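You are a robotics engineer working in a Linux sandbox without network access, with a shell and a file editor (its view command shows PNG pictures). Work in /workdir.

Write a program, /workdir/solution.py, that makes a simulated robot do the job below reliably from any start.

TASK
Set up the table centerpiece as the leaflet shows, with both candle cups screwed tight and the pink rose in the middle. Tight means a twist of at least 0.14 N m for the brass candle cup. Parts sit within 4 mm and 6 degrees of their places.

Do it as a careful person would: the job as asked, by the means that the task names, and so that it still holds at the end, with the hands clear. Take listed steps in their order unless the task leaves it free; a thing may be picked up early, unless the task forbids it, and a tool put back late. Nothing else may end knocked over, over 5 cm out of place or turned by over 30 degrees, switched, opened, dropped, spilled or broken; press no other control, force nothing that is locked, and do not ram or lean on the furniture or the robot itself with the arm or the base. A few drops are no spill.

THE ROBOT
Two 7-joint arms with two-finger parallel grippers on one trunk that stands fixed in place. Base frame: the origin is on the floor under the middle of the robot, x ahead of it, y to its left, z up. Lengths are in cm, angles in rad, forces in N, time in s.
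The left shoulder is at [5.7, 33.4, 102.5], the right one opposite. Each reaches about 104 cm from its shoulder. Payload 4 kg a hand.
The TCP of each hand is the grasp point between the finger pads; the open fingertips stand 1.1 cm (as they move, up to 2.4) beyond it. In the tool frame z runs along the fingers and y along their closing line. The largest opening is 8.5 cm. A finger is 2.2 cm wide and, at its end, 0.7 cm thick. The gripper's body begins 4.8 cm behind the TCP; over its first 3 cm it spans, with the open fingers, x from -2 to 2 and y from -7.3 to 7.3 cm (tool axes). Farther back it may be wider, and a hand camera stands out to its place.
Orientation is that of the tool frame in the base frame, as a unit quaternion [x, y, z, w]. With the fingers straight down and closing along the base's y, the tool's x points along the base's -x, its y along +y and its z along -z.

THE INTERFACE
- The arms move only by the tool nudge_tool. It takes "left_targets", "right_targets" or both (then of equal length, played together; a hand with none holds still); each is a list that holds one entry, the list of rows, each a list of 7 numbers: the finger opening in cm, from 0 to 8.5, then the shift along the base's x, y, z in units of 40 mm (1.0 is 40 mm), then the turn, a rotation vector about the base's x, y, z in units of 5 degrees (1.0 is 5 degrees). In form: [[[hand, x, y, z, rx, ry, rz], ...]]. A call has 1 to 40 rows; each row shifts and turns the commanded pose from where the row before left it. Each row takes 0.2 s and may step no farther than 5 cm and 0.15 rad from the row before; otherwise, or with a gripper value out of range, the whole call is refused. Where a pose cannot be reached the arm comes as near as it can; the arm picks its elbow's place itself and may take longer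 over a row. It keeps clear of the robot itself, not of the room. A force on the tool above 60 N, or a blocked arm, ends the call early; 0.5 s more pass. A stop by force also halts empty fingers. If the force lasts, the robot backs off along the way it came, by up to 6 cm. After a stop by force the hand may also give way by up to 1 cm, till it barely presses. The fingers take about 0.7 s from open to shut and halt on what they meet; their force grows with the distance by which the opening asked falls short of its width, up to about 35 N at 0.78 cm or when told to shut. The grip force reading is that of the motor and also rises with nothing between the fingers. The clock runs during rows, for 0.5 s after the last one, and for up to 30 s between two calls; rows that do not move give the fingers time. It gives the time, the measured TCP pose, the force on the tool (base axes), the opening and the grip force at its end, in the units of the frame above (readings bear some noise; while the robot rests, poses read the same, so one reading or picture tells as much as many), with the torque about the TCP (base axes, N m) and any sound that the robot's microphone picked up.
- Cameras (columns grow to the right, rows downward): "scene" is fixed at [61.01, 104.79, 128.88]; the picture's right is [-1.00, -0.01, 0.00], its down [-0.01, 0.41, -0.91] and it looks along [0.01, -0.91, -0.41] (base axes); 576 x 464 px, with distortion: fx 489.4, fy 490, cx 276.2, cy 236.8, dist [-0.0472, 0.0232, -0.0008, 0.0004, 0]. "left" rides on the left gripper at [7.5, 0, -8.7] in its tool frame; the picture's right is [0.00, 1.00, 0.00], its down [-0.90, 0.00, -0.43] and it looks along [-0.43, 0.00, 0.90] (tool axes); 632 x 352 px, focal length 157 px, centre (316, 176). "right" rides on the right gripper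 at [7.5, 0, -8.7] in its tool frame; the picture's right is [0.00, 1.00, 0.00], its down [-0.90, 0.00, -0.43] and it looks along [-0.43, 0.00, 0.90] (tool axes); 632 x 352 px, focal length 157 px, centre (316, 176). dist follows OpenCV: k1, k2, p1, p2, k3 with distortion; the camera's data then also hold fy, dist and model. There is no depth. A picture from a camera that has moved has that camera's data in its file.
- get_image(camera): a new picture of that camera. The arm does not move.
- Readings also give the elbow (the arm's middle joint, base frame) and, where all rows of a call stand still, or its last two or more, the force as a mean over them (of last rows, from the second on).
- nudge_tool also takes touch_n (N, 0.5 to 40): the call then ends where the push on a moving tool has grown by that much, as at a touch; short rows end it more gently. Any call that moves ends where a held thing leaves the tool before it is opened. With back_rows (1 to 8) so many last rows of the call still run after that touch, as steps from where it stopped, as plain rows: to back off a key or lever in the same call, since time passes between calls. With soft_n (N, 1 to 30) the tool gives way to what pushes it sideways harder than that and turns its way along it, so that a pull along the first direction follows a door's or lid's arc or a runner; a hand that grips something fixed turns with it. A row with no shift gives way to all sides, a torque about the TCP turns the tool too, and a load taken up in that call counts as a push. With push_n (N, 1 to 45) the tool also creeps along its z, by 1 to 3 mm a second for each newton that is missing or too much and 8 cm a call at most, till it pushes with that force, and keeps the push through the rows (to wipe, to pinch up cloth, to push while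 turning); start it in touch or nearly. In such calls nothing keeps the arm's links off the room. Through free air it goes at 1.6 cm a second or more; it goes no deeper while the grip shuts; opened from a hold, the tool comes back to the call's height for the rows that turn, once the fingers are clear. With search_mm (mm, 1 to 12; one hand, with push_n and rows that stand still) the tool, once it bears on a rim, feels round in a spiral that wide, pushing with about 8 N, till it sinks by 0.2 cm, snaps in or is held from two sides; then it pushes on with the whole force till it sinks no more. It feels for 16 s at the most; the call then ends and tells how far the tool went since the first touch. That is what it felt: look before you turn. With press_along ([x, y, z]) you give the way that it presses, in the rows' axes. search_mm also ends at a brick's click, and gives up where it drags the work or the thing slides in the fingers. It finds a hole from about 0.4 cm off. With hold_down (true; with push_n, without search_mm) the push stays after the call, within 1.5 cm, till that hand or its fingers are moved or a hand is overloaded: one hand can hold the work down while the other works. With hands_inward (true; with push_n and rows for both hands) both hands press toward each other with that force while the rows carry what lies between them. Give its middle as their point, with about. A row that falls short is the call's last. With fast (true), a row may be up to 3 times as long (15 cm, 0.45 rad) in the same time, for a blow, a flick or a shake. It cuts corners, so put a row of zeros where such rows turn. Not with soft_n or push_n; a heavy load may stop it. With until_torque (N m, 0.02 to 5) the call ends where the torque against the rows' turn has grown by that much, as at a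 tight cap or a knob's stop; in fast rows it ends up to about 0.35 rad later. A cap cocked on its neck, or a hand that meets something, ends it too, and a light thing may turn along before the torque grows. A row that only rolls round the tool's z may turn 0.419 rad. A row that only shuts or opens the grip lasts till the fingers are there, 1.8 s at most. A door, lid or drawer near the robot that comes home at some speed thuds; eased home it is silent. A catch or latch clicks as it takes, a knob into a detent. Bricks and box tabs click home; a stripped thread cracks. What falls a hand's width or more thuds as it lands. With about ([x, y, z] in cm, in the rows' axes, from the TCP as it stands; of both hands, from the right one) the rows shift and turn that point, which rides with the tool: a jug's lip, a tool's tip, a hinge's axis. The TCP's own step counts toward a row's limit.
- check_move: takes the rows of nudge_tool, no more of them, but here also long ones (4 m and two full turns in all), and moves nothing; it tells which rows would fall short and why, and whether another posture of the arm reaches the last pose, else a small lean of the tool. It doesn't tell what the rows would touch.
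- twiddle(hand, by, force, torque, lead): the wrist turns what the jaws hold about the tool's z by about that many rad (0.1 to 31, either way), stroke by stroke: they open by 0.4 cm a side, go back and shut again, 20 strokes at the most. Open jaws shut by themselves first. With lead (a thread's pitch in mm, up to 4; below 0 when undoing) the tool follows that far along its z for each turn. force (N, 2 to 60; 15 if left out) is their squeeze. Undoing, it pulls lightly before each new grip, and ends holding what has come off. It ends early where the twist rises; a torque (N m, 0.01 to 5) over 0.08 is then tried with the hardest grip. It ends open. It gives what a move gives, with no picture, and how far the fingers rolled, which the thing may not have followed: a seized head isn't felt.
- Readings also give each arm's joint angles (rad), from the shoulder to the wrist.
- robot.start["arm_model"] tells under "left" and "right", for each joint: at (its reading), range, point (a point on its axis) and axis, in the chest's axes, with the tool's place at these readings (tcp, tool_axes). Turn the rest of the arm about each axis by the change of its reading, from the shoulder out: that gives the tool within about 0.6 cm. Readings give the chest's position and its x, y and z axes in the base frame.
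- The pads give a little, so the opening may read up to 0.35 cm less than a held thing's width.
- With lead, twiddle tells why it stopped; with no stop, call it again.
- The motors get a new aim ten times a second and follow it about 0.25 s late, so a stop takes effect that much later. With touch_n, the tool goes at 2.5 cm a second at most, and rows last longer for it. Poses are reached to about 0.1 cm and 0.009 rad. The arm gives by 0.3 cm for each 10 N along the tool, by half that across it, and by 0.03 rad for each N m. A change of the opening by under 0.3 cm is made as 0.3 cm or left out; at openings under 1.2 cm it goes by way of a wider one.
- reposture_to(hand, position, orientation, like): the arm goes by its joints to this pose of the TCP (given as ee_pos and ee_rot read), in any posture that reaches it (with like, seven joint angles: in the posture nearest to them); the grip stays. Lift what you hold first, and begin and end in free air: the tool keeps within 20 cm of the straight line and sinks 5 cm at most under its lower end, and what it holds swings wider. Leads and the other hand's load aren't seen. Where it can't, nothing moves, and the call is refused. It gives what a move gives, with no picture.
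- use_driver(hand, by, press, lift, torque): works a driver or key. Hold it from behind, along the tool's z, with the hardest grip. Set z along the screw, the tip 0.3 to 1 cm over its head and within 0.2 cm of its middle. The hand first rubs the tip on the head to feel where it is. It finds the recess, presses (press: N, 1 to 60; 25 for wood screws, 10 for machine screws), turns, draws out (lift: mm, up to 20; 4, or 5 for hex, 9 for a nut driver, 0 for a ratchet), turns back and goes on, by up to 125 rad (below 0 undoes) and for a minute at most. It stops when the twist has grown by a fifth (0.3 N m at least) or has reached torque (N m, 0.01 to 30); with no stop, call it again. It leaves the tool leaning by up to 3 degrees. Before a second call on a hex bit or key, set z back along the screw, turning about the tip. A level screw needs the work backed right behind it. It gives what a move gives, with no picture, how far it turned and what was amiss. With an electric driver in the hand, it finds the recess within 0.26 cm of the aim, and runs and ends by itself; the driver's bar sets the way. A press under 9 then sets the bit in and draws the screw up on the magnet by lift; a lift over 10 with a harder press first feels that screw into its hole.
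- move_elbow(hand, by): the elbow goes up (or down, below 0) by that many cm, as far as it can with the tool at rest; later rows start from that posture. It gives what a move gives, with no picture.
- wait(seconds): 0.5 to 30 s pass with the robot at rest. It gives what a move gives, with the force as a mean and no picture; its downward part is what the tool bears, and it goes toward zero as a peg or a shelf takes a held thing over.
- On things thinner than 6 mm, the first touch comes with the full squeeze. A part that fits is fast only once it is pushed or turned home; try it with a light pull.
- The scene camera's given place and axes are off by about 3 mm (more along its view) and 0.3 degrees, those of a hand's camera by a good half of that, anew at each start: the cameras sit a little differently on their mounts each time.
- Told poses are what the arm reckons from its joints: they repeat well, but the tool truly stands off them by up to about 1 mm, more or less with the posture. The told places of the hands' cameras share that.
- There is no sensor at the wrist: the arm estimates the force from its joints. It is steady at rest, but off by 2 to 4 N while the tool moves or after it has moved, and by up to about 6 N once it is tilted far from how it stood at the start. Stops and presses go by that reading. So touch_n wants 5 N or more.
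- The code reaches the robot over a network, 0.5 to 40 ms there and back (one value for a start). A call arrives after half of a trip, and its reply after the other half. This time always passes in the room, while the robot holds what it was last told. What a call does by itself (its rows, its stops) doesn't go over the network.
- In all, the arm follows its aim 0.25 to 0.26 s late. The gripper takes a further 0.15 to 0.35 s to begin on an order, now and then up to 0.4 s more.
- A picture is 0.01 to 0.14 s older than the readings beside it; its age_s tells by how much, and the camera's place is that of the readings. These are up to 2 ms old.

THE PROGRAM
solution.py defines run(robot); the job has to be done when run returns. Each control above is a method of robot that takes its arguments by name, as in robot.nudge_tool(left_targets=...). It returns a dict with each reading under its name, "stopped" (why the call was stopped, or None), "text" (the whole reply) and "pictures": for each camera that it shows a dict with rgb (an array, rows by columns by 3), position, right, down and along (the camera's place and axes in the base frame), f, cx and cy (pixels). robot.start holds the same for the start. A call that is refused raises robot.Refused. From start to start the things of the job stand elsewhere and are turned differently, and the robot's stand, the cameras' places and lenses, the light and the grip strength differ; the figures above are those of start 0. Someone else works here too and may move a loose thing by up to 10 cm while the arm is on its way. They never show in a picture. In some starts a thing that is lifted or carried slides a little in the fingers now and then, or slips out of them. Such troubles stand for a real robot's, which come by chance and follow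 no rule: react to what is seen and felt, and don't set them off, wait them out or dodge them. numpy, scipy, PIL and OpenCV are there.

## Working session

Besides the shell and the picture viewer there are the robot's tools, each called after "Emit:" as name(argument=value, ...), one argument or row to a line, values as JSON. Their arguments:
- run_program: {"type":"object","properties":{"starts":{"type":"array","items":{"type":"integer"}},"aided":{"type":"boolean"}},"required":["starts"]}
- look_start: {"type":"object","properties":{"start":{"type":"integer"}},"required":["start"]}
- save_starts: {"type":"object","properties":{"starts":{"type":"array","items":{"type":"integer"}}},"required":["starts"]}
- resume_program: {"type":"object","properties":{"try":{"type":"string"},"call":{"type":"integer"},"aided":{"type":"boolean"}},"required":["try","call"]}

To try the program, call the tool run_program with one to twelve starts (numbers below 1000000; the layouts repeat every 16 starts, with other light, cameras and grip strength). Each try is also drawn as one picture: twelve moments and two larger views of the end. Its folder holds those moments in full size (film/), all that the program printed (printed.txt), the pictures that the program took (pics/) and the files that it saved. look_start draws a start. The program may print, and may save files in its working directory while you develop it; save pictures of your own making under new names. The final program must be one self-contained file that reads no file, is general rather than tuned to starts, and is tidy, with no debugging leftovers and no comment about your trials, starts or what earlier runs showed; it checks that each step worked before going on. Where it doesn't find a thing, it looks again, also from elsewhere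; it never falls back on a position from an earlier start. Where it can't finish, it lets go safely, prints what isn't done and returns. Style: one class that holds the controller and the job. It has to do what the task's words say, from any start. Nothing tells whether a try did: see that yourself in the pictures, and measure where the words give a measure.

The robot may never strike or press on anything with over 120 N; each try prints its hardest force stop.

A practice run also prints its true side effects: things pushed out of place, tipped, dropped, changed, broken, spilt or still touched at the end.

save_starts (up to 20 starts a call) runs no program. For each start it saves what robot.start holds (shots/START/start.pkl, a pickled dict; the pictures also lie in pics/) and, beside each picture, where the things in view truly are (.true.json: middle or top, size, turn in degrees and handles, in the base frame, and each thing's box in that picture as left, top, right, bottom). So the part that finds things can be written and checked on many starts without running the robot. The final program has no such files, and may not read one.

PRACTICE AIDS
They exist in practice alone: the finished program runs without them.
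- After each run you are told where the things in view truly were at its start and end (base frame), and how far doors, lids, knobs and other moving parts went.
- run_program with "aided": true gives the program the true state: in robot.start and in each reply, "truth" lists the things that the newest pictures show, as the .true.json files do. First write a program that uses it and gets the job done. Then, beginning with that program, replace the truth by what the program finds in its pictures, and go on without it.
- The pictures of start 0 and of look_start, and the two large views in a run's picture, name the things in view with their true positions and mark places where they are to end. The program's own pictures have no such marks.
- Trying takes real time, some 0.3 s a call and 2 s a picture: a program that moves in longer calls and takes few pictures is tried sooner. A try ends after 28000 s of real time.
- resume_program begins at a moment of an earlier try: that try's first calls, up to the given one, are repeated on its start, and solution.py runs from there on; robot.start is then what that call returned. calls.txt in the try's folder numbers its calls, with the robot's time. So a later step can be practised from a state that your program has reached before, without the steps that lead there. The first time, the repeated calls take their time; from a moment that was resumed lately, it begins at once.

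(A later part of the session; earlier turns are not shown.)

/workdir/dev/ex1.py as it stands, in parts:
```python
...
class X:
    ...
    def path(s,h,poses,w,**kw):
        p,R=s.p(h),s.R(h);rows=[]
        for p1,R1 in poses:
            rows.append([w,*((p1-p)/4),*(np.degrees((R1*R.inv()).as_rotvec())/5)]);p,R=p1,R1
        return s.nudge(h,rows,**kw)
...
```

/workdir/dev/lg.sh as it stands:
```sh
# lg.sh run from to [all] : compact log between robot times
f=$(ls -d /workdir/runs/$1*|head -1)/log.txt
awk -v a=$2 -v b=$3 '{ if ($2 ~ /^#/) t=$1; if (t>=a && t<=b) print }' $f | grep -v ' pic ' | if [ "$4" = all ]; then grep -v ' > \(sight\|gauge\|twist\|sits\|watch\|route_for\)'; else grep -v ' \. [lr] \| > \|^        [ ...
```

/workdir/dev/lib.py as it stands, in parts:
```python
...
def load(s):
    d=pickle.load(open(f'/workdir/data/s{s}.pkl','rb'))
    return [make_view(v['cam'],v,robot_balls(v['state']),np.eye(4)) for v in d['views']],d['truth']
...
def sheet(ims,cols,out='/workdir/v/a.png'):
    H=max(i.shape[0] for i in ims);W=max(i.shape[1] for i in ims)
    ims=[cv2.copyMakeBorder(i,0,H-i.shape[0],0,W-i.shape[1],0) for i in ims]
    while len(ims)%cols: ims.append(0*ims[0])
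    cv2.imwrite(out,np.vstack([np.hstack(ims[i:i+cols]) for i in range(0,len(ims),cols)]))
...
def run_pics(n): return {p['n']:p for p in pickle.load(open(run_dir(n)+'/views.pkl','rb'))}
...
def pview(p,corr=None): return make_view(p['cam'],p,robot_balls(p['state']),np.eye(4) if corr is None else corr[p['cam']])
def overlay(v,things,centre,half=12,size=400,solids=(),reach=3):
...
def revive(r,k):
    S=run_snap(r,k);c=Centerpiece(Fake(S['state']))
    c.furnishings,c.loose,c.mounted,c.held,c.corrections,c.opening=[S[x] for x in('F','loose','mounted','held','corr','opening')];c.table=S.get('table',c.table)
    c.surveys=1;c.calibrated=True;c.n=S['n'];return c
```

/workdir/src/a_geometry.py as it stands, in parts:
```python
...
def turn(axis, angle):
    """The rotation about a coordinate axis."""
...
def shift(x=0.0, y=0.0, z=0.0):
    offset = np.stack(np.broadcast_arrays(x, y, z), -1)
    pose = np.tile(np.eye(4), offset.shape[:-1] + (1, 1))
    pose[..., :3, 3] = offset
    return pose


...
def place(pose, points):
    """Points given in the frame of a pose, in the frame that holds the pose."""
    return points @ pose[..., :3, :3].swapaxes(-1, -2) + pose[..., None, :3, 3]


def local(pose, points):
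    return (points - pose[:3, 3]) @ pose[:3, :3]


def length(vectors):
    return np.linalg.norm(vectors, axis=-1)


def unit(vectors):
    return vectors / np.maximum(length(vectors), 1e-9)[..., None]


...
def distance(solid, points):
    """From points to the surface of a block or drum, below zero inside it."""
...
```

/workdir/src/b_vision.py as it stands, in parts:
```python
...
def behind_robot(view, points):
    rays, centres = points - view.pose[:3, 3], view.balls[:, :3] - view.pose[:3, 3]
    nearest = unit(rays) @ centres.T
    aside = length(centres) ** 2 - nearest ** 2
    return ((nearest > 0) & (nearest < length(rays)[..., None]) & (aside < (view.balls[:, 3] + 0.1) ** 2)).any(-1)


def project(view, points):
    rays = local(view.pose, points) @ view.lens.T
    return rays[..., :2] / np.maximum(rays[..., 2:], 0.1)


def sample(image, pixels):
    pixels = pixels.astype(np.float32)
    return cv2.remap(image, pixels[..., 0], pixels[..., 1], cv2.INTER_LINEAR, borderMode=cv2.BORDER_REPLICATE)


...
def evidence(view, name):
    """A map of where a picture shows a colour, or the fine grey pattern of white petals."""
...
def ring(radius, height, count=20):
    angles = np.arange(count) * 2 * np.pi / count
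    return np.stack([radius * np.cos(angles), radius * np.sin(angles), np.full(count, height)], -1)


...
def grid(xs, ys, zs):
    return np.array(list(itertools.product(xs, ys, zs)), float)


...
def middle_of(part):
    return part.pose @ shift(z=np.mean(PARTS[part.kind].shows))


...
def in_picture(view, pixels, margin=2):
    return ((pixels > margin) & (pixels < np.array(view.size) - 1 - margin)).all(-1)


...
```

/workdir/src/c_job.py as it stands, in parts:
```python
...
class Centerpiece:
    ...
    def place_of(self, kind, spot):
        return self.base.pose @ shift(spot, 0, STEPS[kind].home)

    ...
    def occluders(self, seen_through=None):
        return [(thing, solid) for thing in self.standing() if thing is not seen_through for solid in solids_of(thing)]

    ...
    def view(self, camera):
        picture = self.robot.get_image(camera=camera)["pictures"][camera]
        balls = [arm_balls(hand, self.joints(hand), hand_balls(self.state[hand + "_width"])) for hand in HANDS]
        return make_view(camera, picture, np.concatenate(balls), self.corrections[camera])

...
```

Emit:
run_program(
  starts=[102,103,104,105,106,107,108,109,110],
  aided=true,
)

```text
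start 102: the program ran to its end; ended at 498 s after 319 calls; force stops 0; side effects: none; picture: runs/051_start102/film.png
truly, at the start (base frame, cm): centerpiece base middle [68.4, 9.8, 76.2], turned -136.0 degrees; glass tube vase middle [91.4, 11.4, 78.4], turned 20.0 degrees; white silk rose middle [36.1, 3.0, 75.1], turned 78.0 degrees; glass tube vase middle [70.4, 32.3, 78.4], turned -152.0 degrees; pink silk rose middle [67.6, -25.4, 75.2], turned 45.0 degrees; glass tube vase middle [60.2, 29.2, 78.4], turned -133.0 degrees; white silk rose middle [68.2, -3.7, 75.2], turned -39.0 degrees; red taper candle middle [91.4, 21.4, 82.7], turned -142.0 degrees; red taper candle middle [56.7, -18.8, 82.7], turned -134.0 degrees; brass candle cup middle [50.9, 12.9, 75.8], turned 121.0 degrees; brass candle cup middle [48.0, 4.5, 75.8], turned 14.0 degrees; rose holder middle [49.1, -11.5, 75.8], turned -134.0 degrees
truly, at the end (base frame, cm): centerpiece base middle [68.4, 9.8, 76.2], turned -136.0 degrees; glass tube vase middle [63.4, 4.9, 79.6], turned 73.0 degrees; white silk rose middle [36.1, 3.0, 75.1], turned 78.0 degrees; glass tube vase middle [68.4, 9.8, 79.6], turned 135.0 degrees; pink silk rose middle [67.6, -25.4, 75.2], turned 45.0 degrees; glass tube vase middle [73.4, 14.8, 79.6], turned 122.0 degrees; white silk rose middle [68.2, -3.7, 75.2], turned -39.0 degrees; red taper candle middle [91.4, 21.4, 82.7], turned -142.0 degrees; red taper candle middle [56.7, -18.8, 82.7], turned -134.0 degrees; brass candle cup middle [50.9, 12.9, 75.8], turned 121.0 degrees; brass candle cup middle [48.0, 4.5, 75.8], turned 14.0 degrees; rose holder middle [49.1, -11.5, 75.8], turned -134.0 degrees
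cue right flip False
cue right flip True
cue right flip False

start 103: the program ran to its end; ended at 389 s after 245 calls; force stops 0; side effects: none; picture: runs/051_start103/film.png
truly, at the start (base frame, cm): centerpiece base middle [56.5, 23.8, 76.2], turned -119.0 degrees; glass tube vase middle [74.5, 19.1, 78.4], turned 128.0 degrees; white silk rose middle [28.7, 11.9, 83.4], turned -127.0 degrees; glass tube vase middle [77.9, 23.2, 78.4], turned 95.0 degrees; pink silk rose middle [65.3, 9.6, 75.2], turned -63.0 degrees; glass tube vase middle [91.6, 27.4, 78.4], turned 14.0 degrees; white silk rose middle [54.9, -9.3, 75.2], turned 23.0 degrees; red taper candle middle [84.9, 34.1, 82.7], turned -162.0 degrees; red taper candle middle [45.5, -0.8, 82.7], turned -127.0 degrees; brass candle cup middle [46.8, 33.7, 75.8], turned -51.0 degrees; brass candle cup middle [36.0, 25.8, 75.8], turned 49.0 degrees; rose holder middle [37.1, 5.6, 75.8], turned -127.0 degrees
truly, at the end (base frame, cm): centerpiece base middle [56.5, 23.8, 76.2], turned -119.0 degrees; glass tube vase middle [76.4, 34.7, 75.1], turned 154.0 degrees; white silk rose middle [28.7, 11.9, 83.4], turned -127.0 degrees; glass tube vase middle [59.8, 29.9, 79.6], turned 118.0 degrees; pink silk rose middle [65.3, 9.6, 75.2], turned -63.0 degrees; glass tube vase middle [54.1, 6.2, 75.1], turned -13.0 degrees; white silk rose middle [54.9, -9.3, 75.2], turned 23.0 degrees; red taper candle middle [84.9, 34.1, 82.7], turned -162.0 degrees; red taper candle middle [45.5, -0.8, 82.7], turned -127.0 degrees; brass candle cup middle [46.8, 33.7, 75.8], turned -51.0 degrees; brass candle cup middle [36.0, 25.8, 75.8], turned 49.0 degrees
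cue right flip True
cue right flip True
cue right flip False

start 104: the program ran to its end; ended at 445 s after 279 calls; force stops 0; side effects: none; picture: runs/051_start104/film.png
truly, at the start (base frame, cm): centerpiece base middle [63.0, 3.1, 76.2], turned -136.0 degrees; glass tube vase middle [82.2, 2.5, 78.4], turned -30.0 degrees; white silk rose middle [37.6, -6.5, 83.4], turned -142.0 degrees; glass tube vase middle [79.6, 7.9, 78.4], turned -167.0 degrees; pink silk rose middle [62.3, -14.4, 75.2], turned -51.0 degrees; glass tube vase middle [70.1, 21.1, 78.4], turned 161.0 degrees; white silk rose middle [41.9, -12.0, 83.4], turned -62.0 degrees; red taper candle middle [97.8, 17.6, 82.7], turned -123.0 degrees; red taper candle middle [50.7, -23.0, 82.7], turned -142.0 degrees; brass candle cup middle [43.1, 6.8, 75.8], turned 39.0 degrees; brass candle cup middle [62.4, 16.5, 75.8], turned -134.0 degrees; rose holder middle [44.2, -14.8, 75.8], turned -142.0 degrees
truly, at the end (base frame, cm): centerpiece base middle [63.0, 3.1, 76.2], turned -136.0 degrees; glass tube vase middle [68.0, 7.9, 79.6], turned 27.0 degrees; white silk rose middle [37.6, -6.5, 83.4], turned -142.0 degrees; glass tube vase middle [63.0, 3.1, 79.6], turned 62.0 degrees; pink silk rose middle [62.3, -14.4, 75.2], turned -51.0 degrees; glass tube vase middle [45.2, -1.4, 75.1], turned -68.0 degrees; white silk rose middle [41.9, -12.0, 83.4], turned -62.0 degrees; red taper candle middle [97.8, 17.6, 82.7], turned -123.0 degrees; red taper candle middle [50.7, -23.0, 82.7], turned -142.0 degrees; brass candle cup middle [43.1, 6.8, 75.8], turned 39.0 degrees; brass candle cup middle [62.4, 16.5, 75.8], turned -134.0 degrees; rose holder middle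 [44.2, -14.8, 75.8], turned -142.0 degrees
cue right flip False
cue right flip True
cue right flip True

start 105: the program ran to its end; ended at 519 s after 357 calls; force stops 0; side effects: none; picture: runs/051_start105/film.png
truly, at the start (base frame, cm): centerpiece base middle [71.4, 12.0, 76.2], turned -135.0 degrees; glass tube vase middle [65.3, 35.3, 78.4], turned 118.0 degrees; white silk rose middle [42.0, 0.0, 83.4], turned -132.0 degrees; glass tube vase middle [59.7, 23.5, 78.4], turned 79.0 degrees; pink silk rose middle [70.2, -3.1, 75.2], turned -21.0 degrees; glass tube vase middle [69.7, 37.0, 78.4], turned -55.0 degrees; white silk rose middle [63.1, -5.7, 77.1], turned 22.0 degrees; red taper candle middle [107.5, 20.2, 82.7], turned -125.0 degrees; red taper candle middle [57.7, -14.1, 82.7], turned -132.0 degrees; brass candle cup middle [71.0, 25.1, 75.8], turned 69.0 degrees; brass candle cup middle [52.3, 10.7, 75.8], turned 49.0 degrees; rose holder middle [49.9, -7.1, 75.8], turned -132.0 degrees
truly, at the end (base frame, cm): centerpiece base middle [71.4, 12.0, 76.2], turned -135.0 degrees; glass tube vase middle [66.4, 7.1, 79.6], turned 135.0 degrees; white silk rose middle [42.0, 0.0, 83.4], turned -132.0 degrees; glass tube vase middle [71.4, 12.0, 79.6], turned -104.0 degrees; pink silk rose middle [70.2, -3.1, 75.2], turned -21.0 degrees; glass tube vase middle [76.3, 17.0, 79.6], turned -57.0 degrees; white silk rose middle [63.1, -5.7, 77.1], turned 22.0 degrees; red taper candle middle [107.5, 20.2, 82.7], turned -125.0 degrees; red taper candle middle [57.7, -14.1, 82.7], turned -132.0 degrees; brass candle cup middle [71.0, 25.1, 75.8], turned 69.0 degrees; brass candle cup middle [52.3, 10.7, 75.8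], turned 49.0 degrees; rose holder middle [49.9, -7.1, 75.8], turned -132.0 degrees
CUE WRONG flip True
cue right flip True
cue right flip True

start 106: the program ran to its end; ended at 519 s after 347 calls; force stops 0; side effects: none; picture: runs/051_start106/film.png
truly, at the start (base frame, cm): centerpiece base middle [64.3, 12.0, 76.2], turned -135.0 degrees; glass tube vase middle [74.3, 49.4, 78.4], turned 178.0 degrees; white silk rose middle [29.5, 1.0, 74.8], turned 137.0 degrees; glass tube vase middle [83.7, 12.4, 78.4], turned -154.0 degrees; pink silk rose middle [60.9, -8.5, 75.2], turned -5.0 degrees; glass tube vase middle [96.9, 31.0, 78.4], turned 165.0 degrees; white silk rose middle [47.6, -1.2, 82.8], turned 103.0 degrees; red taper candle middle [90.5, 24.7, 82.7], turned -135.0 degrees; red taper candle middle [51.6, -14.1, 82.7], turned -135.0 degrees; brass candle cup middle [64.4, 39.5, 75.8], turned 135.0 degrees; brass candle cup middle [40.1, 12.9, 75.8], turned -159.0 degrees; rose holder middle [44.2, -6.7, 75.8], turned -135.0 degrees
truly, at the end (base frame, cm): 
cue right flip True
cue right flip True
cue right flip True

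start 107: the program ran to its end; ended at 371 s after 234 calls; force stops 0; side effects: none; picture: runs/051_start107/film.png
truly, at the start (base frame, cm): centerpiece base middle [65.6, 7.4, 76.2], turned -135.0 degrees; glass tube vase middle [72.4, 29.8, 78.4], turned -71.0 degrees; white silk rose middle [28.7, 8.5, 75.2], turned 133.0 degrees; glass tube vase middle [60.2, 32.9, 78.4], turned -22.0 degrees; pink silk rose middle [70.2, -1.3, 75.2], turned -54.0 degrees; glass tube vase middle [53.4, 29.3, 78.4], turned 117.0 degrees; white silk rose middle [42.8, -4.8, 83.4], turned -54.0 degrees; red taper candle middle [90.2, 21.9, 82.7], turned -135.0 degrees; red taper candle middle [52.7, -14.6, 82.7], turned -135.0 degrees; brass candle cup middle [94.2, 37.9, 75.8], turned -66.0 degrees; brass candle cup middle [46.9, 10.0, 75.8], turned 62.0 degrees; rose holder middle [45.2, -7.2, 75.8], turned -135.0 degrees
truly, at the end (base frame, cm): centerpiece base middle [65.6, 7.4, 76.2], turned -135.0 degrees; glass tube vase middle [54.8, 12.8, 75.1], turned 115.0 degrees; white silk rose middle [28.7, 8.5, 75.2], turned 133.0 degrees; glass tube vase middle [65.6, 7.5, 79.6], turned -81.0 degrees; pink silk rose middle [70.2, -1.3, 75.2], turned -54.0 degrees; glass tube vase middle [69.5, 24.0, 75.1], turned 105.0 degrees; white silk rose middle [42.8, -4.8, 83.4], turned -54.0 degrees; red taper candle middle [90.2, 21.9, 82.7], turned -135.0 degrees; red taper candle middle [52.7, -14.6, 82.7], turned -135.0 degrees; brass candle cup middle [94.2, 37.9, 75.8], turned -66.0 degrees; brass candle cup middle [46.9, 10.0, 75.8], turned 62.0 degrees; rose holder middle [45.2, -7.2, 75.8], turned -135.0 degrees
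cue right flip True
cue right flip True
CUE WRONG flip False

start 108: the program ran to its end; ended at 574 s after 395 calls; force stops 0; side effects: none; picture: runs/051_start108/film.png
truly, at the start (base frame, cm): centerpiece base middle [64.3, 4.9, 76.2], turned -135.0 degrees; glass tube vase middle [86.1, 7.6, 78.4], turned -30.0 degrees; white silk rose middle [36.6, -6.3, 83.4], turned -135.0 degrees; glass tube vase middle [62.6, 22.8, 78.4], turned -35.0 degrees; pink silk rose middle [45.8, -26.5, 74.6], turned 78.0 degrees; glass tube vase middle [70.2, -1.2, 78.4], turned -152.0 degrees; white silk rose middle [41.6, -11.3, 83.4], turned -55.0 degrees; red taper candle middle [90.5, 17.7, 82.7], turned -135.0 degrees; red taper candle middle [51.6, -21.2, 82.7], turned -135.0 degrees; brass candle cup middle [47.4, 17.2, 75.8], turned -98.0 degrees; brass candle cup middle [43.6, 7.7, 75.8], turned 33.0 degrees; rose holder middle [44.2, -13.8, 75.8], turned -135.0 degrees
truly, at the end (base frame, cm): 
cue right flip False
cue right flip True
CUE WRONG flip False

start 109: the program ran to its end; ended at 376 s after 267 calls; force stops 0; side effects: cp tube1 is still touched; picture: runs/051_start109/film.png
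truly, at the start (base frame, cm): centerpiece base middle [66.2, 10.1, 76.2], turned -132.0 degrees; glass tube vase middle [97.4, 23.2, 78.4], turned 130.0 degrees; white silk rose middle [32.4, 1.8, 75.1], turned 149.0 degrees; glass tube vase middle [73.9, 32.2, 78.4], turned -10.0 degrees; pink silk rose middle [52.6, -21.7, 74.9], turned 102.0 degrees; glass tube vase middle [74.5, 1.7, 78.4], turned -136.0 degrees; white silk rose middle [43.5, -3.8, 83.4], turned -55.0 degrees; red taper candle middle [91.5, 31.6, 82.7], turned -127.0 degrees; red taper candle middle [53.6, -13.6, 82.7], turned -134.0 degrees; brass candle cup middle [58.9, 22.0, 75.8], turned 3.0 degrees; brass candle cup middle [45.4, 15.7, 75.8], turned -70.0 degrees; rose holder middle [46.1, -6.3, 75.8], turned -134.0 degrees
truly, at the end (base frame, cm): centerpiece base middle [66.2, 10.1, 76.2], turned -132.0 degrees; glass tube vase middle [97.4, 23.2, 78.4], turned 130.0 degrees; white silk rose middle [32.4, 1.8, 75.1], turned 149.0 degrees; glass tube vase middle [39.5, 49.8, 110.6], turned -45.0 degrees; pink silk rose middle [52.6, -21.7, 74.9], turned 102.0 degrees; glass tube vase middle [63.5, 35.8, 75.1], turned -16.0 degrees; white silk rose middle [43.5, -3.8, 83.4], turned -55.0 degrees; red taper candle middle [91.5, 31.6, 82.7], turned -127.0 degrees; red taper candle middle [53.6, -13.6, 82.7], turned -134.0 degrees; brass candle cup middle [58.9, 22.0, 75.8], turned 3.0 degrees; brass candle cup middle [45.4, 15.7, 75.8], turned -70.0 degrees; rose holder middle [46.1, -6.3, 75.8], turned -134.0 degrees
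the tube is no longer where it was
cue right flip False
the tube does not go into its place

start 110: the program ran to its end; ended at 354 s after 226 calls; force stops 0; side effects: none; picture: runs/051_start110/film.png
truly, at the start (base frame, cm): centerpiece base middle [67.9, 8.5, 76.2], turned -135.0 degrees; glass tube vase middle [68.7, 31.3, 78.4], turned 37.0 degrees; white silk rose middle [39.0, 6.1, 75.2], turned -80.0 degrees; glass tube vase middle [86.6, 23.4, 78.4], turned 87.0 degrees; pink silk rose middle [60.8, -9.9, 75.2], turned 64.0 degrees; glass tube vase middle [85.9, 7.4, 78.4], turned -155.0 degrees; white silk rose middle [46.2, -9.4, 83.4], turned -60.0 degrees; red taper candle middle [97.2, 17.6, 82.7], turned -143.0 degrees; red taper candle middle [55.3, -20.1, 82.7], turned -140.0 degrees; brass candle cup middle [72.9, 41.8, 75.8], turned -137.0 degrees; brass candle cup middle [55.0, 17.7, 75.8], turned 25.0 degrees; rose holder middle [48.5, -12.1, 75.8], turned -140.0 degrees
truly, at the end (base frame, cm): 
cue right flip True
cue right flip True
the tube is no longer where it was
cue right flip True
```

```bash
cd /workdir/dev; cat > t32.py <<'E'
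from lib import *
D=[];B=[]
for r in sorted(glob.glob('/workdir/runs/05[01]_*')):
    name=os.path.basename(r);out=pickle.load(open(r+'/out.pkl','rb'));P=run_pics(name)
    n,call=out['A'];c=revive(name,call);S=[pickle.load(open(f,'rb')) for f in glob.glob(r+'/snap%04d.pkl'%call)][0]
    views=[pview(P[k],c.corrections) for k in range(n+1,c.n+1)]
    for t in c.loose:
        if t.kind=='tube' and t.pose[2,2]<.5:
            true=min(out['laid'],key=lambda p:length((p@shift(z=4.4)-t.pose@shift(z=4.4))[:3,3]))
            if true[:3,2]@t.pose[:3,2]<0: t.pose=t.pose@shift(z=8.8)@turn(Y,np.pi)
            D.append(Record(name=name,t=t,views=views,occ=c.occluders(t),off=length((true@shift(z=4.4)-t.pose@shift(z=4.4))[:3,3])))
    if 'B' in out:
        n,call=out['B'];c=revive(name,call);views=[pview(P[k],c.corrections) for k in range(n+1,c.n+1)]
        for spot,flip,m in out['mounted']:
            B.append(Record(name=name,flip=flip,pose=c.place_of('tube',spot),views=views,after=[pview(P[k],c.corrections) for k in range(m-2,m+1)],held=[pview(P[k],c.corrections) for k in range(m-5,m-2)],occ=c.occluders(c.mounted.get(('tube',spot)))))
P=run_pics('049_start111');c=revive('049_start111',468)
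t=[p for p in c.loose if p.kind=='tube' and p.pose[2,2]<.9][0];t.pose=t.pose@shift(z=8.8)@turn(Y,np.pi)
D.append(Record(name='049_111',t=t,views=[pview(P[n],c.corrections) for n in range(112,126)],occ=c.occluders(t),off=0))
pickle.dump((D,B),open('/workdir/data/tubes.pkl','wb'))
print(len(D),len(B),[round(d.off,1) for d in D])
E
python t32.py; cat > t33.py <<'E'
from lib import *
D,B=pickle.load(open('/workdir/data/tubes.pkl','rb'))
import matplotlib; matplotlib.use('Agg'); import matplotlib.pyplot as plt
E
python -c "import matplotlib" 
```

```text
33 21 [np.float64(0.8), np.float64(0.3), np.float64(0.3), np.float64(0.4), np.float64(0.4), np.float64(0.5), np.float64(0.2), np.float64(1.1), np.float64(0.3), np.float64(0.2), np.float64(0.2), np.float64(0.4), np.float64(0.2), np.float64(0.1), np.float64(0.3), np.float64(0.1), np.float64(0.1), np.float64(0.2), np.float64(0.2), np.float64(0.1), np.float64(0.3), np.float64(0.1), np.float64(0.1), np.float64(1.4), np.float64(0.2), np.float64(0.4), np.float64(0.3), np.float64(0.2), np.float64(0.3), np.float64(0.1), np.float64(0.3), np.float64(0.3), 0]Traceback (most recent call last):
  File "<string>", line 1, in <module>
    import matplotlib
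ModuleNotFoundError: No module named 'matplotlib'
```

```bash
cd /workdir/dev; cat > t33.py <<'E'
from lib import *
D,B=pickle.load(open('/workdir/data/tubes.pkl','rb'))
zs=np.arange(-.8,9.7,.4)
rows=[]
def clear(view,points,solids):
    ray=unit(view.pose[:3,3]-points)[:,None]
    sight=points[:,None]+ray*np.r_[-1.5,-1,-.5,np.geomspace(.5,16,12)][:,None]
    ok=in_picture(view,project(view,points),4)&~behind_robot(view,points)
    for s in solids: ok&=distance(s,sight).min(-1)>.4
    return ok
for i,d in enumerate(D):
    solids=[s for o,s in d.occ if o is not d.t]
    for v in d.views:
        pts=place(d.t.pose,grid([0],[0],zs));ok=clear(v,pts,solids)
        col=np.log(sample(cv2.GaussianBlur(v.colour,(0,0),.6),project(v,pts)[None])[0]+.04)
        cos=unit(v.pose[:3,3]-pts[13])@d.t.pose[:3,2]
        if ok[1:-1].all(): rows.append((i,cos,length(v.pose[:3,3]-pts[13]),col,v.camera))
np.set_printoptions(precision=0,linewidth=250)
print(zs*10)
for lo,hi in((-1,-.7),(-.7,-.4),(-.4,-.15),(-.15,.15),(.15,.4),(.4,.7),(.7,1)):
    R=[r for r in rows if lo<r[1]<=hi];C=np.array([r[3] for r in R]);C=C-C[:,11:16].mean(1,keepdims=True)
    print(lo,hi,len(R));print('G ',(100*C[...,1].mean(0)).astype(int));print('sd',(100*C[...,1].std(0)).astype(int));print('GR',(100*(C[...,1]-C[...,0]).mean(0)).astype(int))
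print(np.bincount([r[0] for r in rows]))
E
python t33.py
```

```text
[-8. -4.  0.  4.  8. 12. 16. 20. 24. 28. 32. 36. 40. 44. 48. 52. 56. 60. 64. 68. 72. 76. 80. 84. 88. 92. 96.]
-1 -0.7 29
G  [-16 -15 -13 -11 -10  -6  -2   0   0   0   0   0   0   0   0   0   0   0  -1  -2  -2  -3  -3  -3  -4  -5  -6]
sd [8 6 5 5 5 5 4 3 2 1 0 0 0 0 0 0 0 1 1 1 1 2 3 3 3 3 3]
GR [-6 -2  0  2  2  1  0  0  0  0  0  0  0  0  0  0  0  0  0  0  0  0 -2 -2 -3 -3 -4]
-0.7 -0.4 48
G  [-15 -23 -18 -11  -5  -1   0   0   0   0   0   0   0   0   0   0   0   0   0   0   0   0   0  -2  -4  -5 -11]
sd [20 17 15  4  3  2  2  1  1  1  1  1  0  0  0  1  1  1  2  2  1  1  2  3  4  4 13]
GR [-16 -11  -5   0   0   0   0   0   0   0   0   0   0   0   0   0   0   0   0   0   0   0   0  -2  -4  -6 -10]
-0.4 -0.15 42
G  [-19 -19 -17  -6  -2   0   0   0   0   0   0   0   0   0   0   0   0   0   0   0   0   0   0   0  -3 -10 -18]
sd [18 15  9  4  2  2  2  2  2  2  1  1  0  0  0  0  1  1  1  1  1  1  1  2  4  9 15]
GR [-19 -17 -11  -5  -1   0   0   0   0   0   0   0   0   0   0   0   0   0   0   0   0   0   0  -2  -6 -12 -17]
-0.15 0.15 50
G  [-20 -17 -13  -4  -1  -1  -1   0   0   0   0   0   0   0   0   0   0   0   0   0   0   0   0   0  -5 -13 -15]
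sd [18 13  6  4  3  2  1  1  1  1  0  0  0  0  0  1  1  1  1  1  1  1  1  1  5 14 15]
GR [-18 -16  -9  -4  -1   0   0   0   0   0   0   0   0   0   0   0   0   0   0   0   0   0   0  -1  -7 -15 -18]
0.15 0.4 47
G  [-22 -19 -14  -7  -4  -2  -2  -1  -1   0   0   0   0   0   0   0   0   0   0   0   0   0   0   0  -5 -11 -13]
sd [19 11  5  4  2  1  1  1  0  0  0  0  0  0  0  0  0  0  1  1  1  1  1  1  4 11 14]
GR [-18 -12  -6  -3  -1   0   0   0   0   0   0   0   0   0   0   0   0   0   0   0   0   0   0  -1  -7 -14 -18]
0.4 0.7 50
G  [-19 -17 -12 -10  -8  -5  -3  -3  -2  -1  -1   0   0   0   0   0   0   1   1   1   1   1   1   0  -1  -4 -10]
sd [16  7  4  2  2  2  1  1  1  1  0  0  0  0  0  0  0  0  0  1  1  1  1  3  5  7 13]
GR [-13  -7  -4  -2   0   0   0   0   0   0   0   0   0   0   0   0   0   0   0   0   0   0  -1  -3  -6 -11 -15]
0.7 1 8
G  [-20 -17 -15 -12 -10  -7  -3  -3  -3  -3  -2  -2  -1   0   1   1   2   2   3   4   4   4   4   2   2   1   1]
sd [7 6 5 5 3 4 4 2 0 1 1 1 0 0 0 1 1 1 1 1 1 1 3 4 3 4 5]
GR [-6 -3 -2 -2 -2 -1 -1 -1 -1 -1  0  0  0  0  0  0  0  0  0  0  0  0 -3 -4 -5 -5 -8]
[ 3  8 13  8  8  4 12 11 12 11  5  7 11  7  5 10  9 11  1 10  9 12  9 10 12  9  4  1 10 12  7 10  3]
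```

```bash
cd /workdir/dev; cat > t33.py <<'E'
from lib import *
D,B=pickle.load(open('/workdir/data/tubes.pkl','rb'))
def shade(views,pose,solids,zs,k,mode,back):
    out=[]
    pts=place(pose,grid([0],[0],np.r_[zs,2.4,2.8,3.2]))
    for view in views:
        sight=pts[:,None]+unit(view.pose[:3,3]-pts)[:,None]*np.r_[back,np.geomspace(.5,16,12)][:,None]
        px=project(view,pts)
        ok=(in_picture(view,px,4)&~behind_robot(view,pts)).all() and min(distance(s,sight).min() for s in solids)>.3
        if not ok: continue
        col=np.log(sample(cv2.GaussianBlur(view.colour,(0,0),.6),px[None])[0]+.04)
        f=col[:,1]+k*(col[:,0]-col[:,1])
        f=f[-3:].mean()-f[:-3]
        out.append(f.mean() if mode else f.max())
    return (np.median(out) if out else .04),len(out)
for zs in([0,.4,.8],[.2,.5,.8],[-.2,.1,.4,.7]):
  for k in(0,.5,1):
    for mode in(0,1):
      for back in([],[-1.5,-.8]):
        R=[]
        for d in D:
            solids=[s for o,s in d.occ if o is not d.t]
            a=shade(d.views,d.t.pose,solids,zs,k,mode,back);b=shade(d.views,d.t.pose@shift(z=8.8)@turn(Y,np.pi),solids,zs,k,mode,back)
            R.append((a[0],b[0],a[1],b[1]))
        R=np.array(R);m=R[:,0]-R[:,1]
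        print(zs,k,mode,len(back),'foot %.3f+-%.3f mouth %.3f+-%.3f'%(R[:,0].mean(),R[:,0].std(),R[:,1].mean(),R[:,1].std()),'ratio %.1f min %.3f'%(m.mean()/m.std(),m.min()),R[:,2:].min())
E
python t33.py
```

```text
[0, 0.4, 0.8] 0 0 0 foot 0.141+-0.043 mouth 0.042+-0.030 ratio 1.6 min -0.082 4.0
[0, 0.4, 0.8] 0 0 2 foot 0.143+-0.047 mouth 0.041+-0.030 ratio 1.5 min -0.082 4.0
[0, 0.4, 0.8] 0 1 0 foot 0.089+-0.026 mouth 0.020+-0.019 ratio 1.7 min -0.058 4.0
[0, 0.4, 0.8] 0 1 2 foot 0.089+-0.026 mouth 0.020+-0.019 ratio 1.7 min -0.058 4.0
[0, 0.4, 0.8] 0.5 0 0 foot 0.114+-0.039 mouth 0.021+-0.026 ratio 1.7 min -0.053 4.0
[0, 0.4, 0.8] 0.5 0 2 foot 0.116+-0.042 mouth 0.020+-0.026 ratio 1.6 min -0.053 4.0
[0, 0.4, 0.8] 0.5 1 0 foot 0.075+-0.026 mouth 0.005+-0.019 ratio 1.8 min -0.044 4.0
[0, 0.4, 0.8] 0.5 1 2 foot 0.074+-0.026 mouth 0.005+-0.018 ratio 1.8 min -0.044 4.0
[0, 0.4, 0.8] 1 0 0 foot 0.091+-0.034 mouth 0.006+-0.022 ratio 1.8 min -0.045 4.0
[0, 0.4, 0.8] 1 0 2 foot 0.092+-0.037 mouth 0.005+-0.022 ratio 1.8 min -0.045 4.0
[0, 0.4, 0.8] 1 1 0 foot 0.061+-0.028 mouth -0.011+-0.019 ratio 1.9 min -0.022 4.0
[0, 0.4, 0.8] 1 1 2 foot 0.061+-0.028 mouth -0.011+-0.019 ratio 1.9 min -0.022 4.0
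[0.2, 0.5, 0.8] 0 0 0 foot 0.106+-0.032 mouth 0.027+-0.022 ratio 1.6 min -0.060 4.0
[0.2, 0.5, 0.8] 0 0 2 foot 0.106+-0.033 mouth 0.027+-0.022 ratio 1.6 min -0.060 4.0
[0.2, 0.5, 0.8] 0 1 0 foot 0.075+-0.022 mouth 0.012+-0.014 ratio 1.9 min -0.038 4.0
[0.2, 0.5, 0.8] 0 1 2 foot 0.075+-0.022 mouth 0.012+-0.014 ratio 1.9 min -0.038 4.0
[0.2, 0.5, 0.8] 0.5 0 0 foot 0.088+-0.028 mouth 0.011+-0.020 ratio 1.8 min -0.056 4.0
[0.2, 0.5, 0.8] 0.5 0 2 foot 0.088+-0.028 mouth 0.011+-0.020 ratio 1.8 min -0.056 4.0
[0.2, 0.5, 0.8] 0.5 1 0 foot 0.064+-0.023 mouth 0.001+-0.014 ratio 2.0 min -0.028 4.0
[0.2, 0.5, 0.8] 0.5 1 2 foot 0.064+-0.024 mouth 0.001+-0.014 ratio 2.0 min -0.028 4.0
[0.2, 0.5, 0.8] 1 0 0 foot 0.072+-0.029 mouth 0.001+-0.018 ratio 1.8 min -0.049 4.0
[0.2, 0.5, 0.8] 1 0 2 foot 0.073+-0.029 mouth 0.001+-0.018 ratio 1.8 min -0.049 4.0
[0.2, 0.5, 0.8] 1 1 0 foot 0.055+-0.026 mouth -0.010+-0.015 ratio 2.0 min -0.013 4.0
[0.2, 0.5, 0.8] 1 1 2 foot 0.055+-0.026 mouth -0.011+-0.015 ratio 2.0 min -0.013 4.0
[-0.2, 0.1, 0.4, 0.7] 0 0 0 foot 0.171+-0.058 mouth 0.059+-0.043 ratio 1.4 min -0.106 4.0
[-0.2, 0.1, 0.4, 0.7] 0 0 2 foot 0.176+-0.066 mouth 0.059+-0.043 ratio 1.3 min -0.106 2.0
[-0.2, 0.1, 0.4, 0.7] 0 1 0 foot 0.106+-0.032 mouth 0.028+-0.023 ratio 1.6 min -0.062 4.0
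[-0.2, 0.1, 0.4, 0.7] 0 1 2 foot 0.107+-0.034 mouth 0.028+-0.023 ratio 1.6 min -0.062 2.0
[-0.2, 0.1, 0.4, 0.7] 0.5 0 0 foot 0.134+-0.051 mouth 0.031+-0.035 ratio 1.5 min -0.069 4.0
[-0.2, 0.1, 0.4, 0.7] 0.5 0 2 foot 0.138+-0.059 mouth 0.031+-0.035 ratio 1.4 min -0.069 2.0
[-0.2, 0.1, 0.4, 0.7] 0.5 1 0 foot 0.086+-0.030 mouth 0.008+-0.023 ratio 1.8 min -0.044 4.0
[-0.2, 0.1, 0.4, 0.7] 0.5 1 2 foot 0.087+-0.031 mouth 0.007+-0.023 ratio 1.8 min -0.044 2.0
[-0.2, 0.1, 0.4, 0.7] 1 0 0 foot 0.104+-0.043 mouth 0.009+-0.026 ratio 1.7 min -0.026 4.0
[-0.2, 0.1, 0.4, 0.7] 1 0 2 foot 0.108+-0.053 mouth 0.009+-0.026 ratio 1.5 min -0.026 2.0
[-0.2, 0.1, 0.4, 0.7] 1 1 0 foot 0.067+-0.033 mouth -0.013+-0.025 ratio 1.8 min -0.039 4.0
[-0.2, 0.1, 0.4, 0.7] 1 1 2 foot 0.068+-0.034 mouth -0.014+-0.025 ratio 1.8 min -0.039 2.0
```

```bash
cd /workdir/dev; python - <<'E'
s=open('t33.py').read()
s=s[:s.index('for zs in(')]+'''
R=[]
for d in D:
    solids=[s for o,s in d.occ if o is not d.t]
    a=shade(d.views,d.t.pose,solids,[.2,.5,.8],1,1,[]);b=shade(d.views,d.t.pose@shift(z=8.8)@turn(Y,np.pi),solids,[.2,.5,.8],1,1,[])
    R.append((a[0]-b[0],a[0],b[0],d.off))
R=np.array(R);o=np.argsort(R[:,0]);np.set_printoptions(precision=3);print(R[o[:8]],[D[i].name for i in o[:8]])
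ims=[]
for i in o[:3]:
    d=D[i];m=middle_of(d.t)[:3,3]
    vs=[v for v in d.views if in_picture(v,project(v,m[None]),10)[0] and not behind_robot(v,m[None])[0]]
    vs.sort(key=lambda v:length(v.pose[:3,3]-m))
    for v in vs[:5]:
        im=overlay(v,[],m,7,320)
        cc=project(v,m[None])[0];dd=local(v.pose,m[None])[0,2];r=7*v.lens[0,0]/dd;k=320/(2*r)
        for z,col in((0,(0,0,255)),(8.8,(255,0,0))):
            f=project(v,place(d.t.pose,np.array([[0,0,z]])))[0];cv2.circle(im,tuple(((f-cc)*k+160).astype(int)),2,col,-1)
        ims.append(im)
sheet(ims,5)
'''
open('t34.py','w').write(s)
E
python t34.py
```

```text
[[-0.013  0.016  0.029  0.778]
 [-0.013  0.014  0.027  1.425]
 [-0.004 -0.009 -0.005  0.236]
 [ 0.014  0.026  0.012  0.093]
 [ 0.047  0.049  0.002  0.325]
 [ 0.051  0.045 -0.006  1.141]
 [ 0.051  0.066  0.015  0.193]
 [ 0.051  0.044 -0.007  0.   ]] ['050_start100', '051_start107', '051_start104', '051_start105', '050_start100', '051_start102', '051_start105', '049_111']
```

View /workdir/v/a.png

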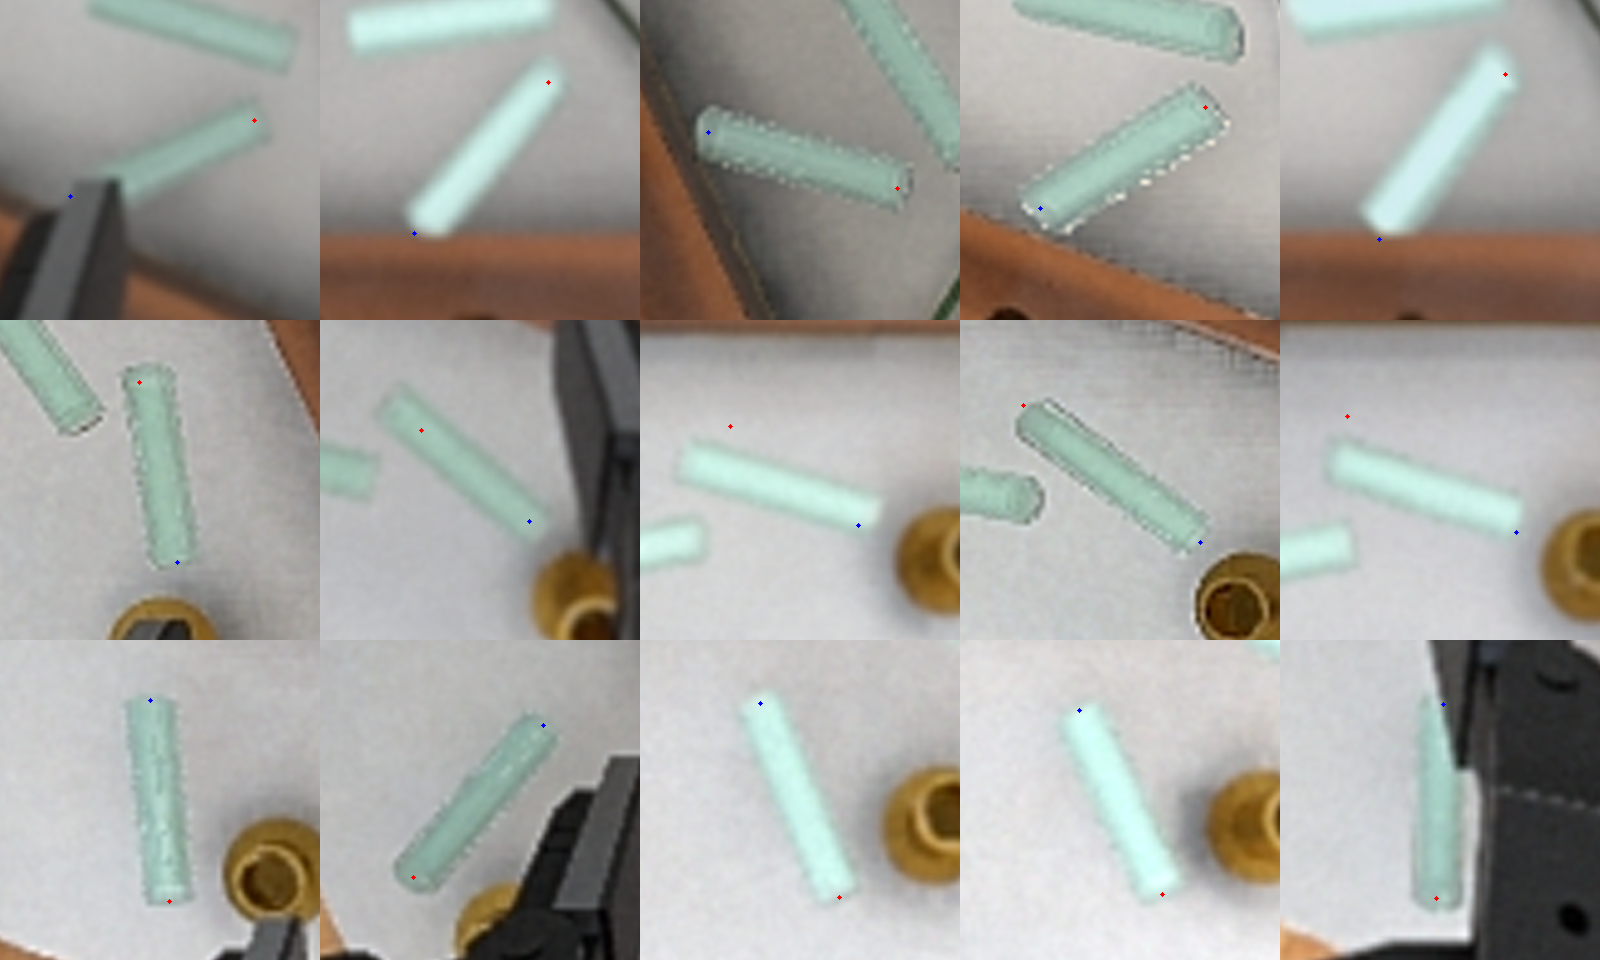

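```bash
cd /workdir/dev; cat > t35.py <<'E'
from lib import *
D,B=pickle.load(open('/workdir/data/tubes.pkl','rb'))
np.set_printoptions(precision=2,linewidth=200)
for b in sorted(B,key=lambda b:b.flip):
    pts=place(b.pose,np.r_[ring(.3,8.8,6)])
    out=[]
    for v in b.views+b.after:
        px=project(v,pts);ang=np.degrees(np.arccos(unit(v.pose[:3,3]-pts.mean(0))[2]))
        if not (in_picture(v,px,4)&~behind_robot(v,pts)).all() or ang>45: continue
        col=np.log(sample(v.colour,px[None])[0].mean(0)+.04)
        out.append((ang,length(v.pose[:3,3]-pts[0]),col[1]-col[0],sample(evidence(v,'glass'),px[None]).mean()))
    print(b.name[-3:],b.flip,' '.join('%.0f/%.0f:%.2f'%o[:3] for o in sorted(out)))
E
python t35.py
```

```text
100 False 16/27:-0.22 26/32:-0.06 32/31:-0.07 33/29:-0.02 41/34:-0.00 42/35:0.00 43/36:0.01
101 False 23/29:-0.08 26/33:-0.04 27/30:-0.08 35/32:-0.04
101 False 24/32:-0.05 35/19:0.05 35/32:-0.03 37/33:-0.01 44/37:0.04
102 False 27/29:-0.01 35/32:0.01 41/34:0.09 42/21:0.02 44/41:0.14
102 False 18/27:-0.14 25/29:-0.04 29/21:-0.03 31/30:-0.01 36/32:0.08 37/33:-0.01 44/46:0.05
104 False 18/27:-0.12 21/28:-0.10 33/29:-0.05 34/31:0.06 36/32:-0.06 37/32:0.12 43/44:0.04
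108 False 17/27:-0.06 25/29:-0.02 31/30:0.01 36/19:-0.05 38/32:0.10 38/33:-0.01 45/46:0.07
108 False 15/27:-0.12 25/20:-0.01 28/30:-0.05 33/29:0.02 36/31:0.09 38/33:0.01 38/42:0.07 45/37:0.13
100 True 25/29:0.10 29/30:0.11 30/34:0.10 32/31:0.07 33/29:0.13
102 True 25/29:0.11 29/30:0.11 43/37:0.11 44/41:0.15
103 True 16/30:0.10 28/30:0.11 40/33:0.11
104 True 29/30:0.12 32/31:0.11 41/34:0.14 45/36:0.11
105 True 15/27:0.09 29/30:0.10 29/30:0.09 34/29:0.11 39/33:0.13 42/35:0.12 45/20:0.11
105 True 14/27:0.10 30/30:0.11 33/31:0.11 45/20:0.13
105 True 20/27:0.11 28/29:0.11 36/36:0.11 39/34:0.10 45/36:0.14 45/41:0.16
106 True 21/28:0.11 27/29:0.09 29/30:0.10 33/29:0.10 39/38:0.15 42/35:0.12 44/37:0.10 45/37:0.13
106 True 27/29:0.09 27/29:0.11 28/30:0.10 29/29:0.11 30/23:0.11 36/32:0.10 44/40:0.14 45/46:0.10
106 True 20/28:0.11 33/29:0.11 35/31:0.11 36/33:0.10 40/38:0.15 44/37:0.13
107 True 17/27:0.08 28/30:0.11 30/31:0.09 33/29:0.09 38/32:0.13 42/35:0.12
108 True 28/29:0.12 35/33:0.12 36/36:0.11 42/35:0.13
110 True 22/28:0.11 28/30:0.11 34/19:0.12 42/35:0.10 44/41:0.15
```

```bash
cd /workdir/dev; sh lg.sh 051_start109 0 3000 | cut -c1-200 | sed -n 1,60p; sh lg.sh 051_start110 0 3000 | grep -B3 -A3 'no longer'| cut -c1-200
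```

```text
 63.9 #48 < survey True
 86.2 #52 < sight tube@[74.49 1.73 78.39] t0.1 ERR[-0.01 0.03 -0.01] 0.1 sup0.76
 87.7 #55 < sight tube@[74.48 1.71 78.39] t0.1 ERR[-0.02 0.01 -0.01] 0.1 sup0.65
 96.0 #60 < route_for_held None c1.0 arc0
 116.3 #69 < sight tube@[73.9 32.23 78.42] t0.1 ERR[0. 0.03 0.02] 0.1 sup0.89
 117.9 #72 < sight tube@[73.9 32.21 78.43] t0.1 ERR[0. 0.01 0.03] 0.1 sup0.87
 125.7 #77 < route_for_held None c0.8 arc0
 149.7 #86 < sight tube@[97.4 23.19 78.41] t0.0 ERR[0. -0.01 0.01] 0.0 sup0.40
 151.2 #89 ! sight RuntimeError('the tube is no longer where it was') tube@[97.4 23.19 78.41] t0.0 ERR[0. -0.01 0.01] 0.0 sup0.35
 151.2 #89 ! pick RuntimeError('the tube is no longer where it was') 
 207.4 #132 < survey True
 228.8 #135 < sight tube@[68.29 26.67 75.03] t90.4 ERR[-0.11 -0.13 -0.07] 0.4 sup0.43
 230.3 #138 < sight tube@[68.3 26.71 75.03] t90.4 ERR[-0.1 -0.09 -0.07] 0.4 sup0.50
 238.6 #143 < route_for_held -7.0 c1.1 arc0
 255.3 #150 < watch True
 255.3 #153 < gauge True tube@[61.6 4.41 88.37] t17.3 ERR[0.2 -0.59 -0.03] 16.3 sup0.53 h7.5 t71 | base@[66.14 10.12 76.21] t0.0 ERR[-0.06 0.02 0.01] -0.0 sup0.90
 260.3 #158 < gauge False tube@[61.46 4.93 83.22] t0.1 ERR[0.16 -0.57 -0.08] -16.9 sup0.52 h7.5 t71 | base@[66.14 10.12 76.21] t0.0 ERR[-0.06 0.02 0.01] -0.0 sup0.80
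 266.4 #165 < gauge True tube@[61.48 4.72 83.05] t1.6 ERR[0.18 -0.78 -0.15] -15.4 sup0.52 h7.5 t69 | base@[66.14 10.12 76.21] t0.0 ERR[-0.06 0.02 0.01] -0.0 sup0.81
 267.8 #169 < gauge False tube@[61.42 4.95 83.18] t0.2 ERR[0.22 -0.75 -0.22] -17.8 sup0.59 h7.6 t69 | base@[66.14 10.12 76.21] t0.0 ERR[-0.06 0.02 0.01] -0.0 sup0.80
 273.9 #176 < gauge False tube@[61.69 4.91 83.2] t0.5 ERR[0.19 -0.79 -0.2] -17.5 sup0.58 h7.5 t69 | base@[66.14 10.12 76.21] t0.0 ERR[-0.06 0.02 0.01] -0.0 sup0.81
 280.4 #183 < gauge True tube@[61.25 4.71 83.08] t1.9 ERR[0.15 -0.89 -0.22] -16.1 sup0.59 h7.6 t68 | base@[66.14 10.12 76.21] t0.0 ERR[-0.06 0.02 0.01] -0.0 sup0.80
 281.6 #187 < gauge False tube@[61.32 4.9 83.28] t0.1 ERR[0.12 -0.9 -0.22] -19.9 sup0.57 h7.5 t68 | base@[66.14 10.12 76.21] t0.0 ERR[-0.06 0.02 0.01] -0.0 sup0.81
 287.9 #194 < gauge False tube@[61.54 5.06 83.03] t0.1 ERR[0.24 -0.94 -0.27] -19.9 sup0.60 h7.6 t68 | base@[66.14 10.12 76.2] t0.0 ERR[-0.06 0.02 0.] -0.0 sup0.83
 294.4 #201 < gauge False tube@[61.36 4.67 83.12] t0.2 ERR[0.16 -0.93 -0.28] -19.8 sup0.59 h7.5 t68 | base@[66.14 10.12 76.2] t0.0 ERR[-0.06 0.02 0.] -0.0 sup0.81
 300.6 #208 < gauge False tube@[61.35 5.05 83.2] t0.2 ERR[0.25 -0.95 -0.2] -19.8 sup0.57 h7.5 t68 | base@[66.14 10.12 76.2] t0.0 ERR[-0.06 0.02 0.] -0.0 sup0.83
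 306.8 #215 < gauge False tube@[61.58 4.82 83.08] t0.3 ERR[0.18 -0.98 -0.22] -20.7 sup0.59 h7.6 t68 | base@[66.14 10.12 76.2] t0.0 ERR[-0.06 0.02 0.] -0.0 sup0.81
 313.5 #219 ! mount RuntimeError('the tube does not go into its place') 
 376.4 #267 < survey True
 166.8 #99 < route_for_held None c0.4 arc0
 237.7 #148 < survey True
 258.0 #151 < sight tube@[67. 21.6 75.11] t89.9 ERR[0. 0.1 0.01] -0.1 sup0.73
 259.5 #154 ! sight RuntimeError('the tube is no longer where it was') tube@[67. 21.6 75.11] t89.9 ERR[2.2 -1. 0.01] -0.1 sup0.27
 259.5 #154 ! pick RuntimeError('the tube is no longer where it was') 
 263.1 #157 < sight tube@[68.13 29.46 75.06] t89.5 ERR[0.03 0.06 -0.04] -0.5 sup0.87
 264.6 #160 < sight tube@[68.14 29.41 75.07] t89.5 ERR[0.04 0.01 -0.03] -0.5 sup0.89
 272.4 #165 < route_for_held 7.0 c1.0 arc0
```

```bash
cd /workdir/dev; cat > t36.py <<'E'
from lib import *
r='051_start109';P=run_pics(r)
ims=[]
for call in(84,87):
    c=revive(r,call);t=min([p for p in c.loose if p.kind=='tube'],key=lambda p:abs(p.pose[0,3]-97))
    for n in range(c.n+1,c.n+3):
        v=pview(P[n],c.corrections);ims.append(overlay(v,[t],middle_of(t)[:3,3],7,400,[s for o,s in c.occluders(t)]))
for call in(150,155):
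    c=revive(r,call);t=c.held.part
    for n in range(c.n+1,c.n+4):
        v=pview(P[n],c.corrections);ims.append(overlay(v,[t],middle_of(t)[:3,3],7,400,[s for o,s in c.occluders(t)]))
    ims.append(0*ims[0])
sheet(ims,4)
E
python t36.py; ls ../runs/051_start109/snap* | xargs -n1 basename | tr '\n' ' '
```

```text
snap0048.pkl snap0050.pkl snap0053.pkl snap0067.pkl snap0070.pkl snap0084.pkl snap0087.pkl snap0132.pkl snap0133.pkl snap0136.pkl snap0150.pkl snap0155.pkl snap0162.pkl snap0166.pkl snap0173.pkl snap0180.pkl snap0184.pkl snap0191.pkl snap0198.pkl snap0205.pkl snap0212.pkl snap0267.pkl 
```

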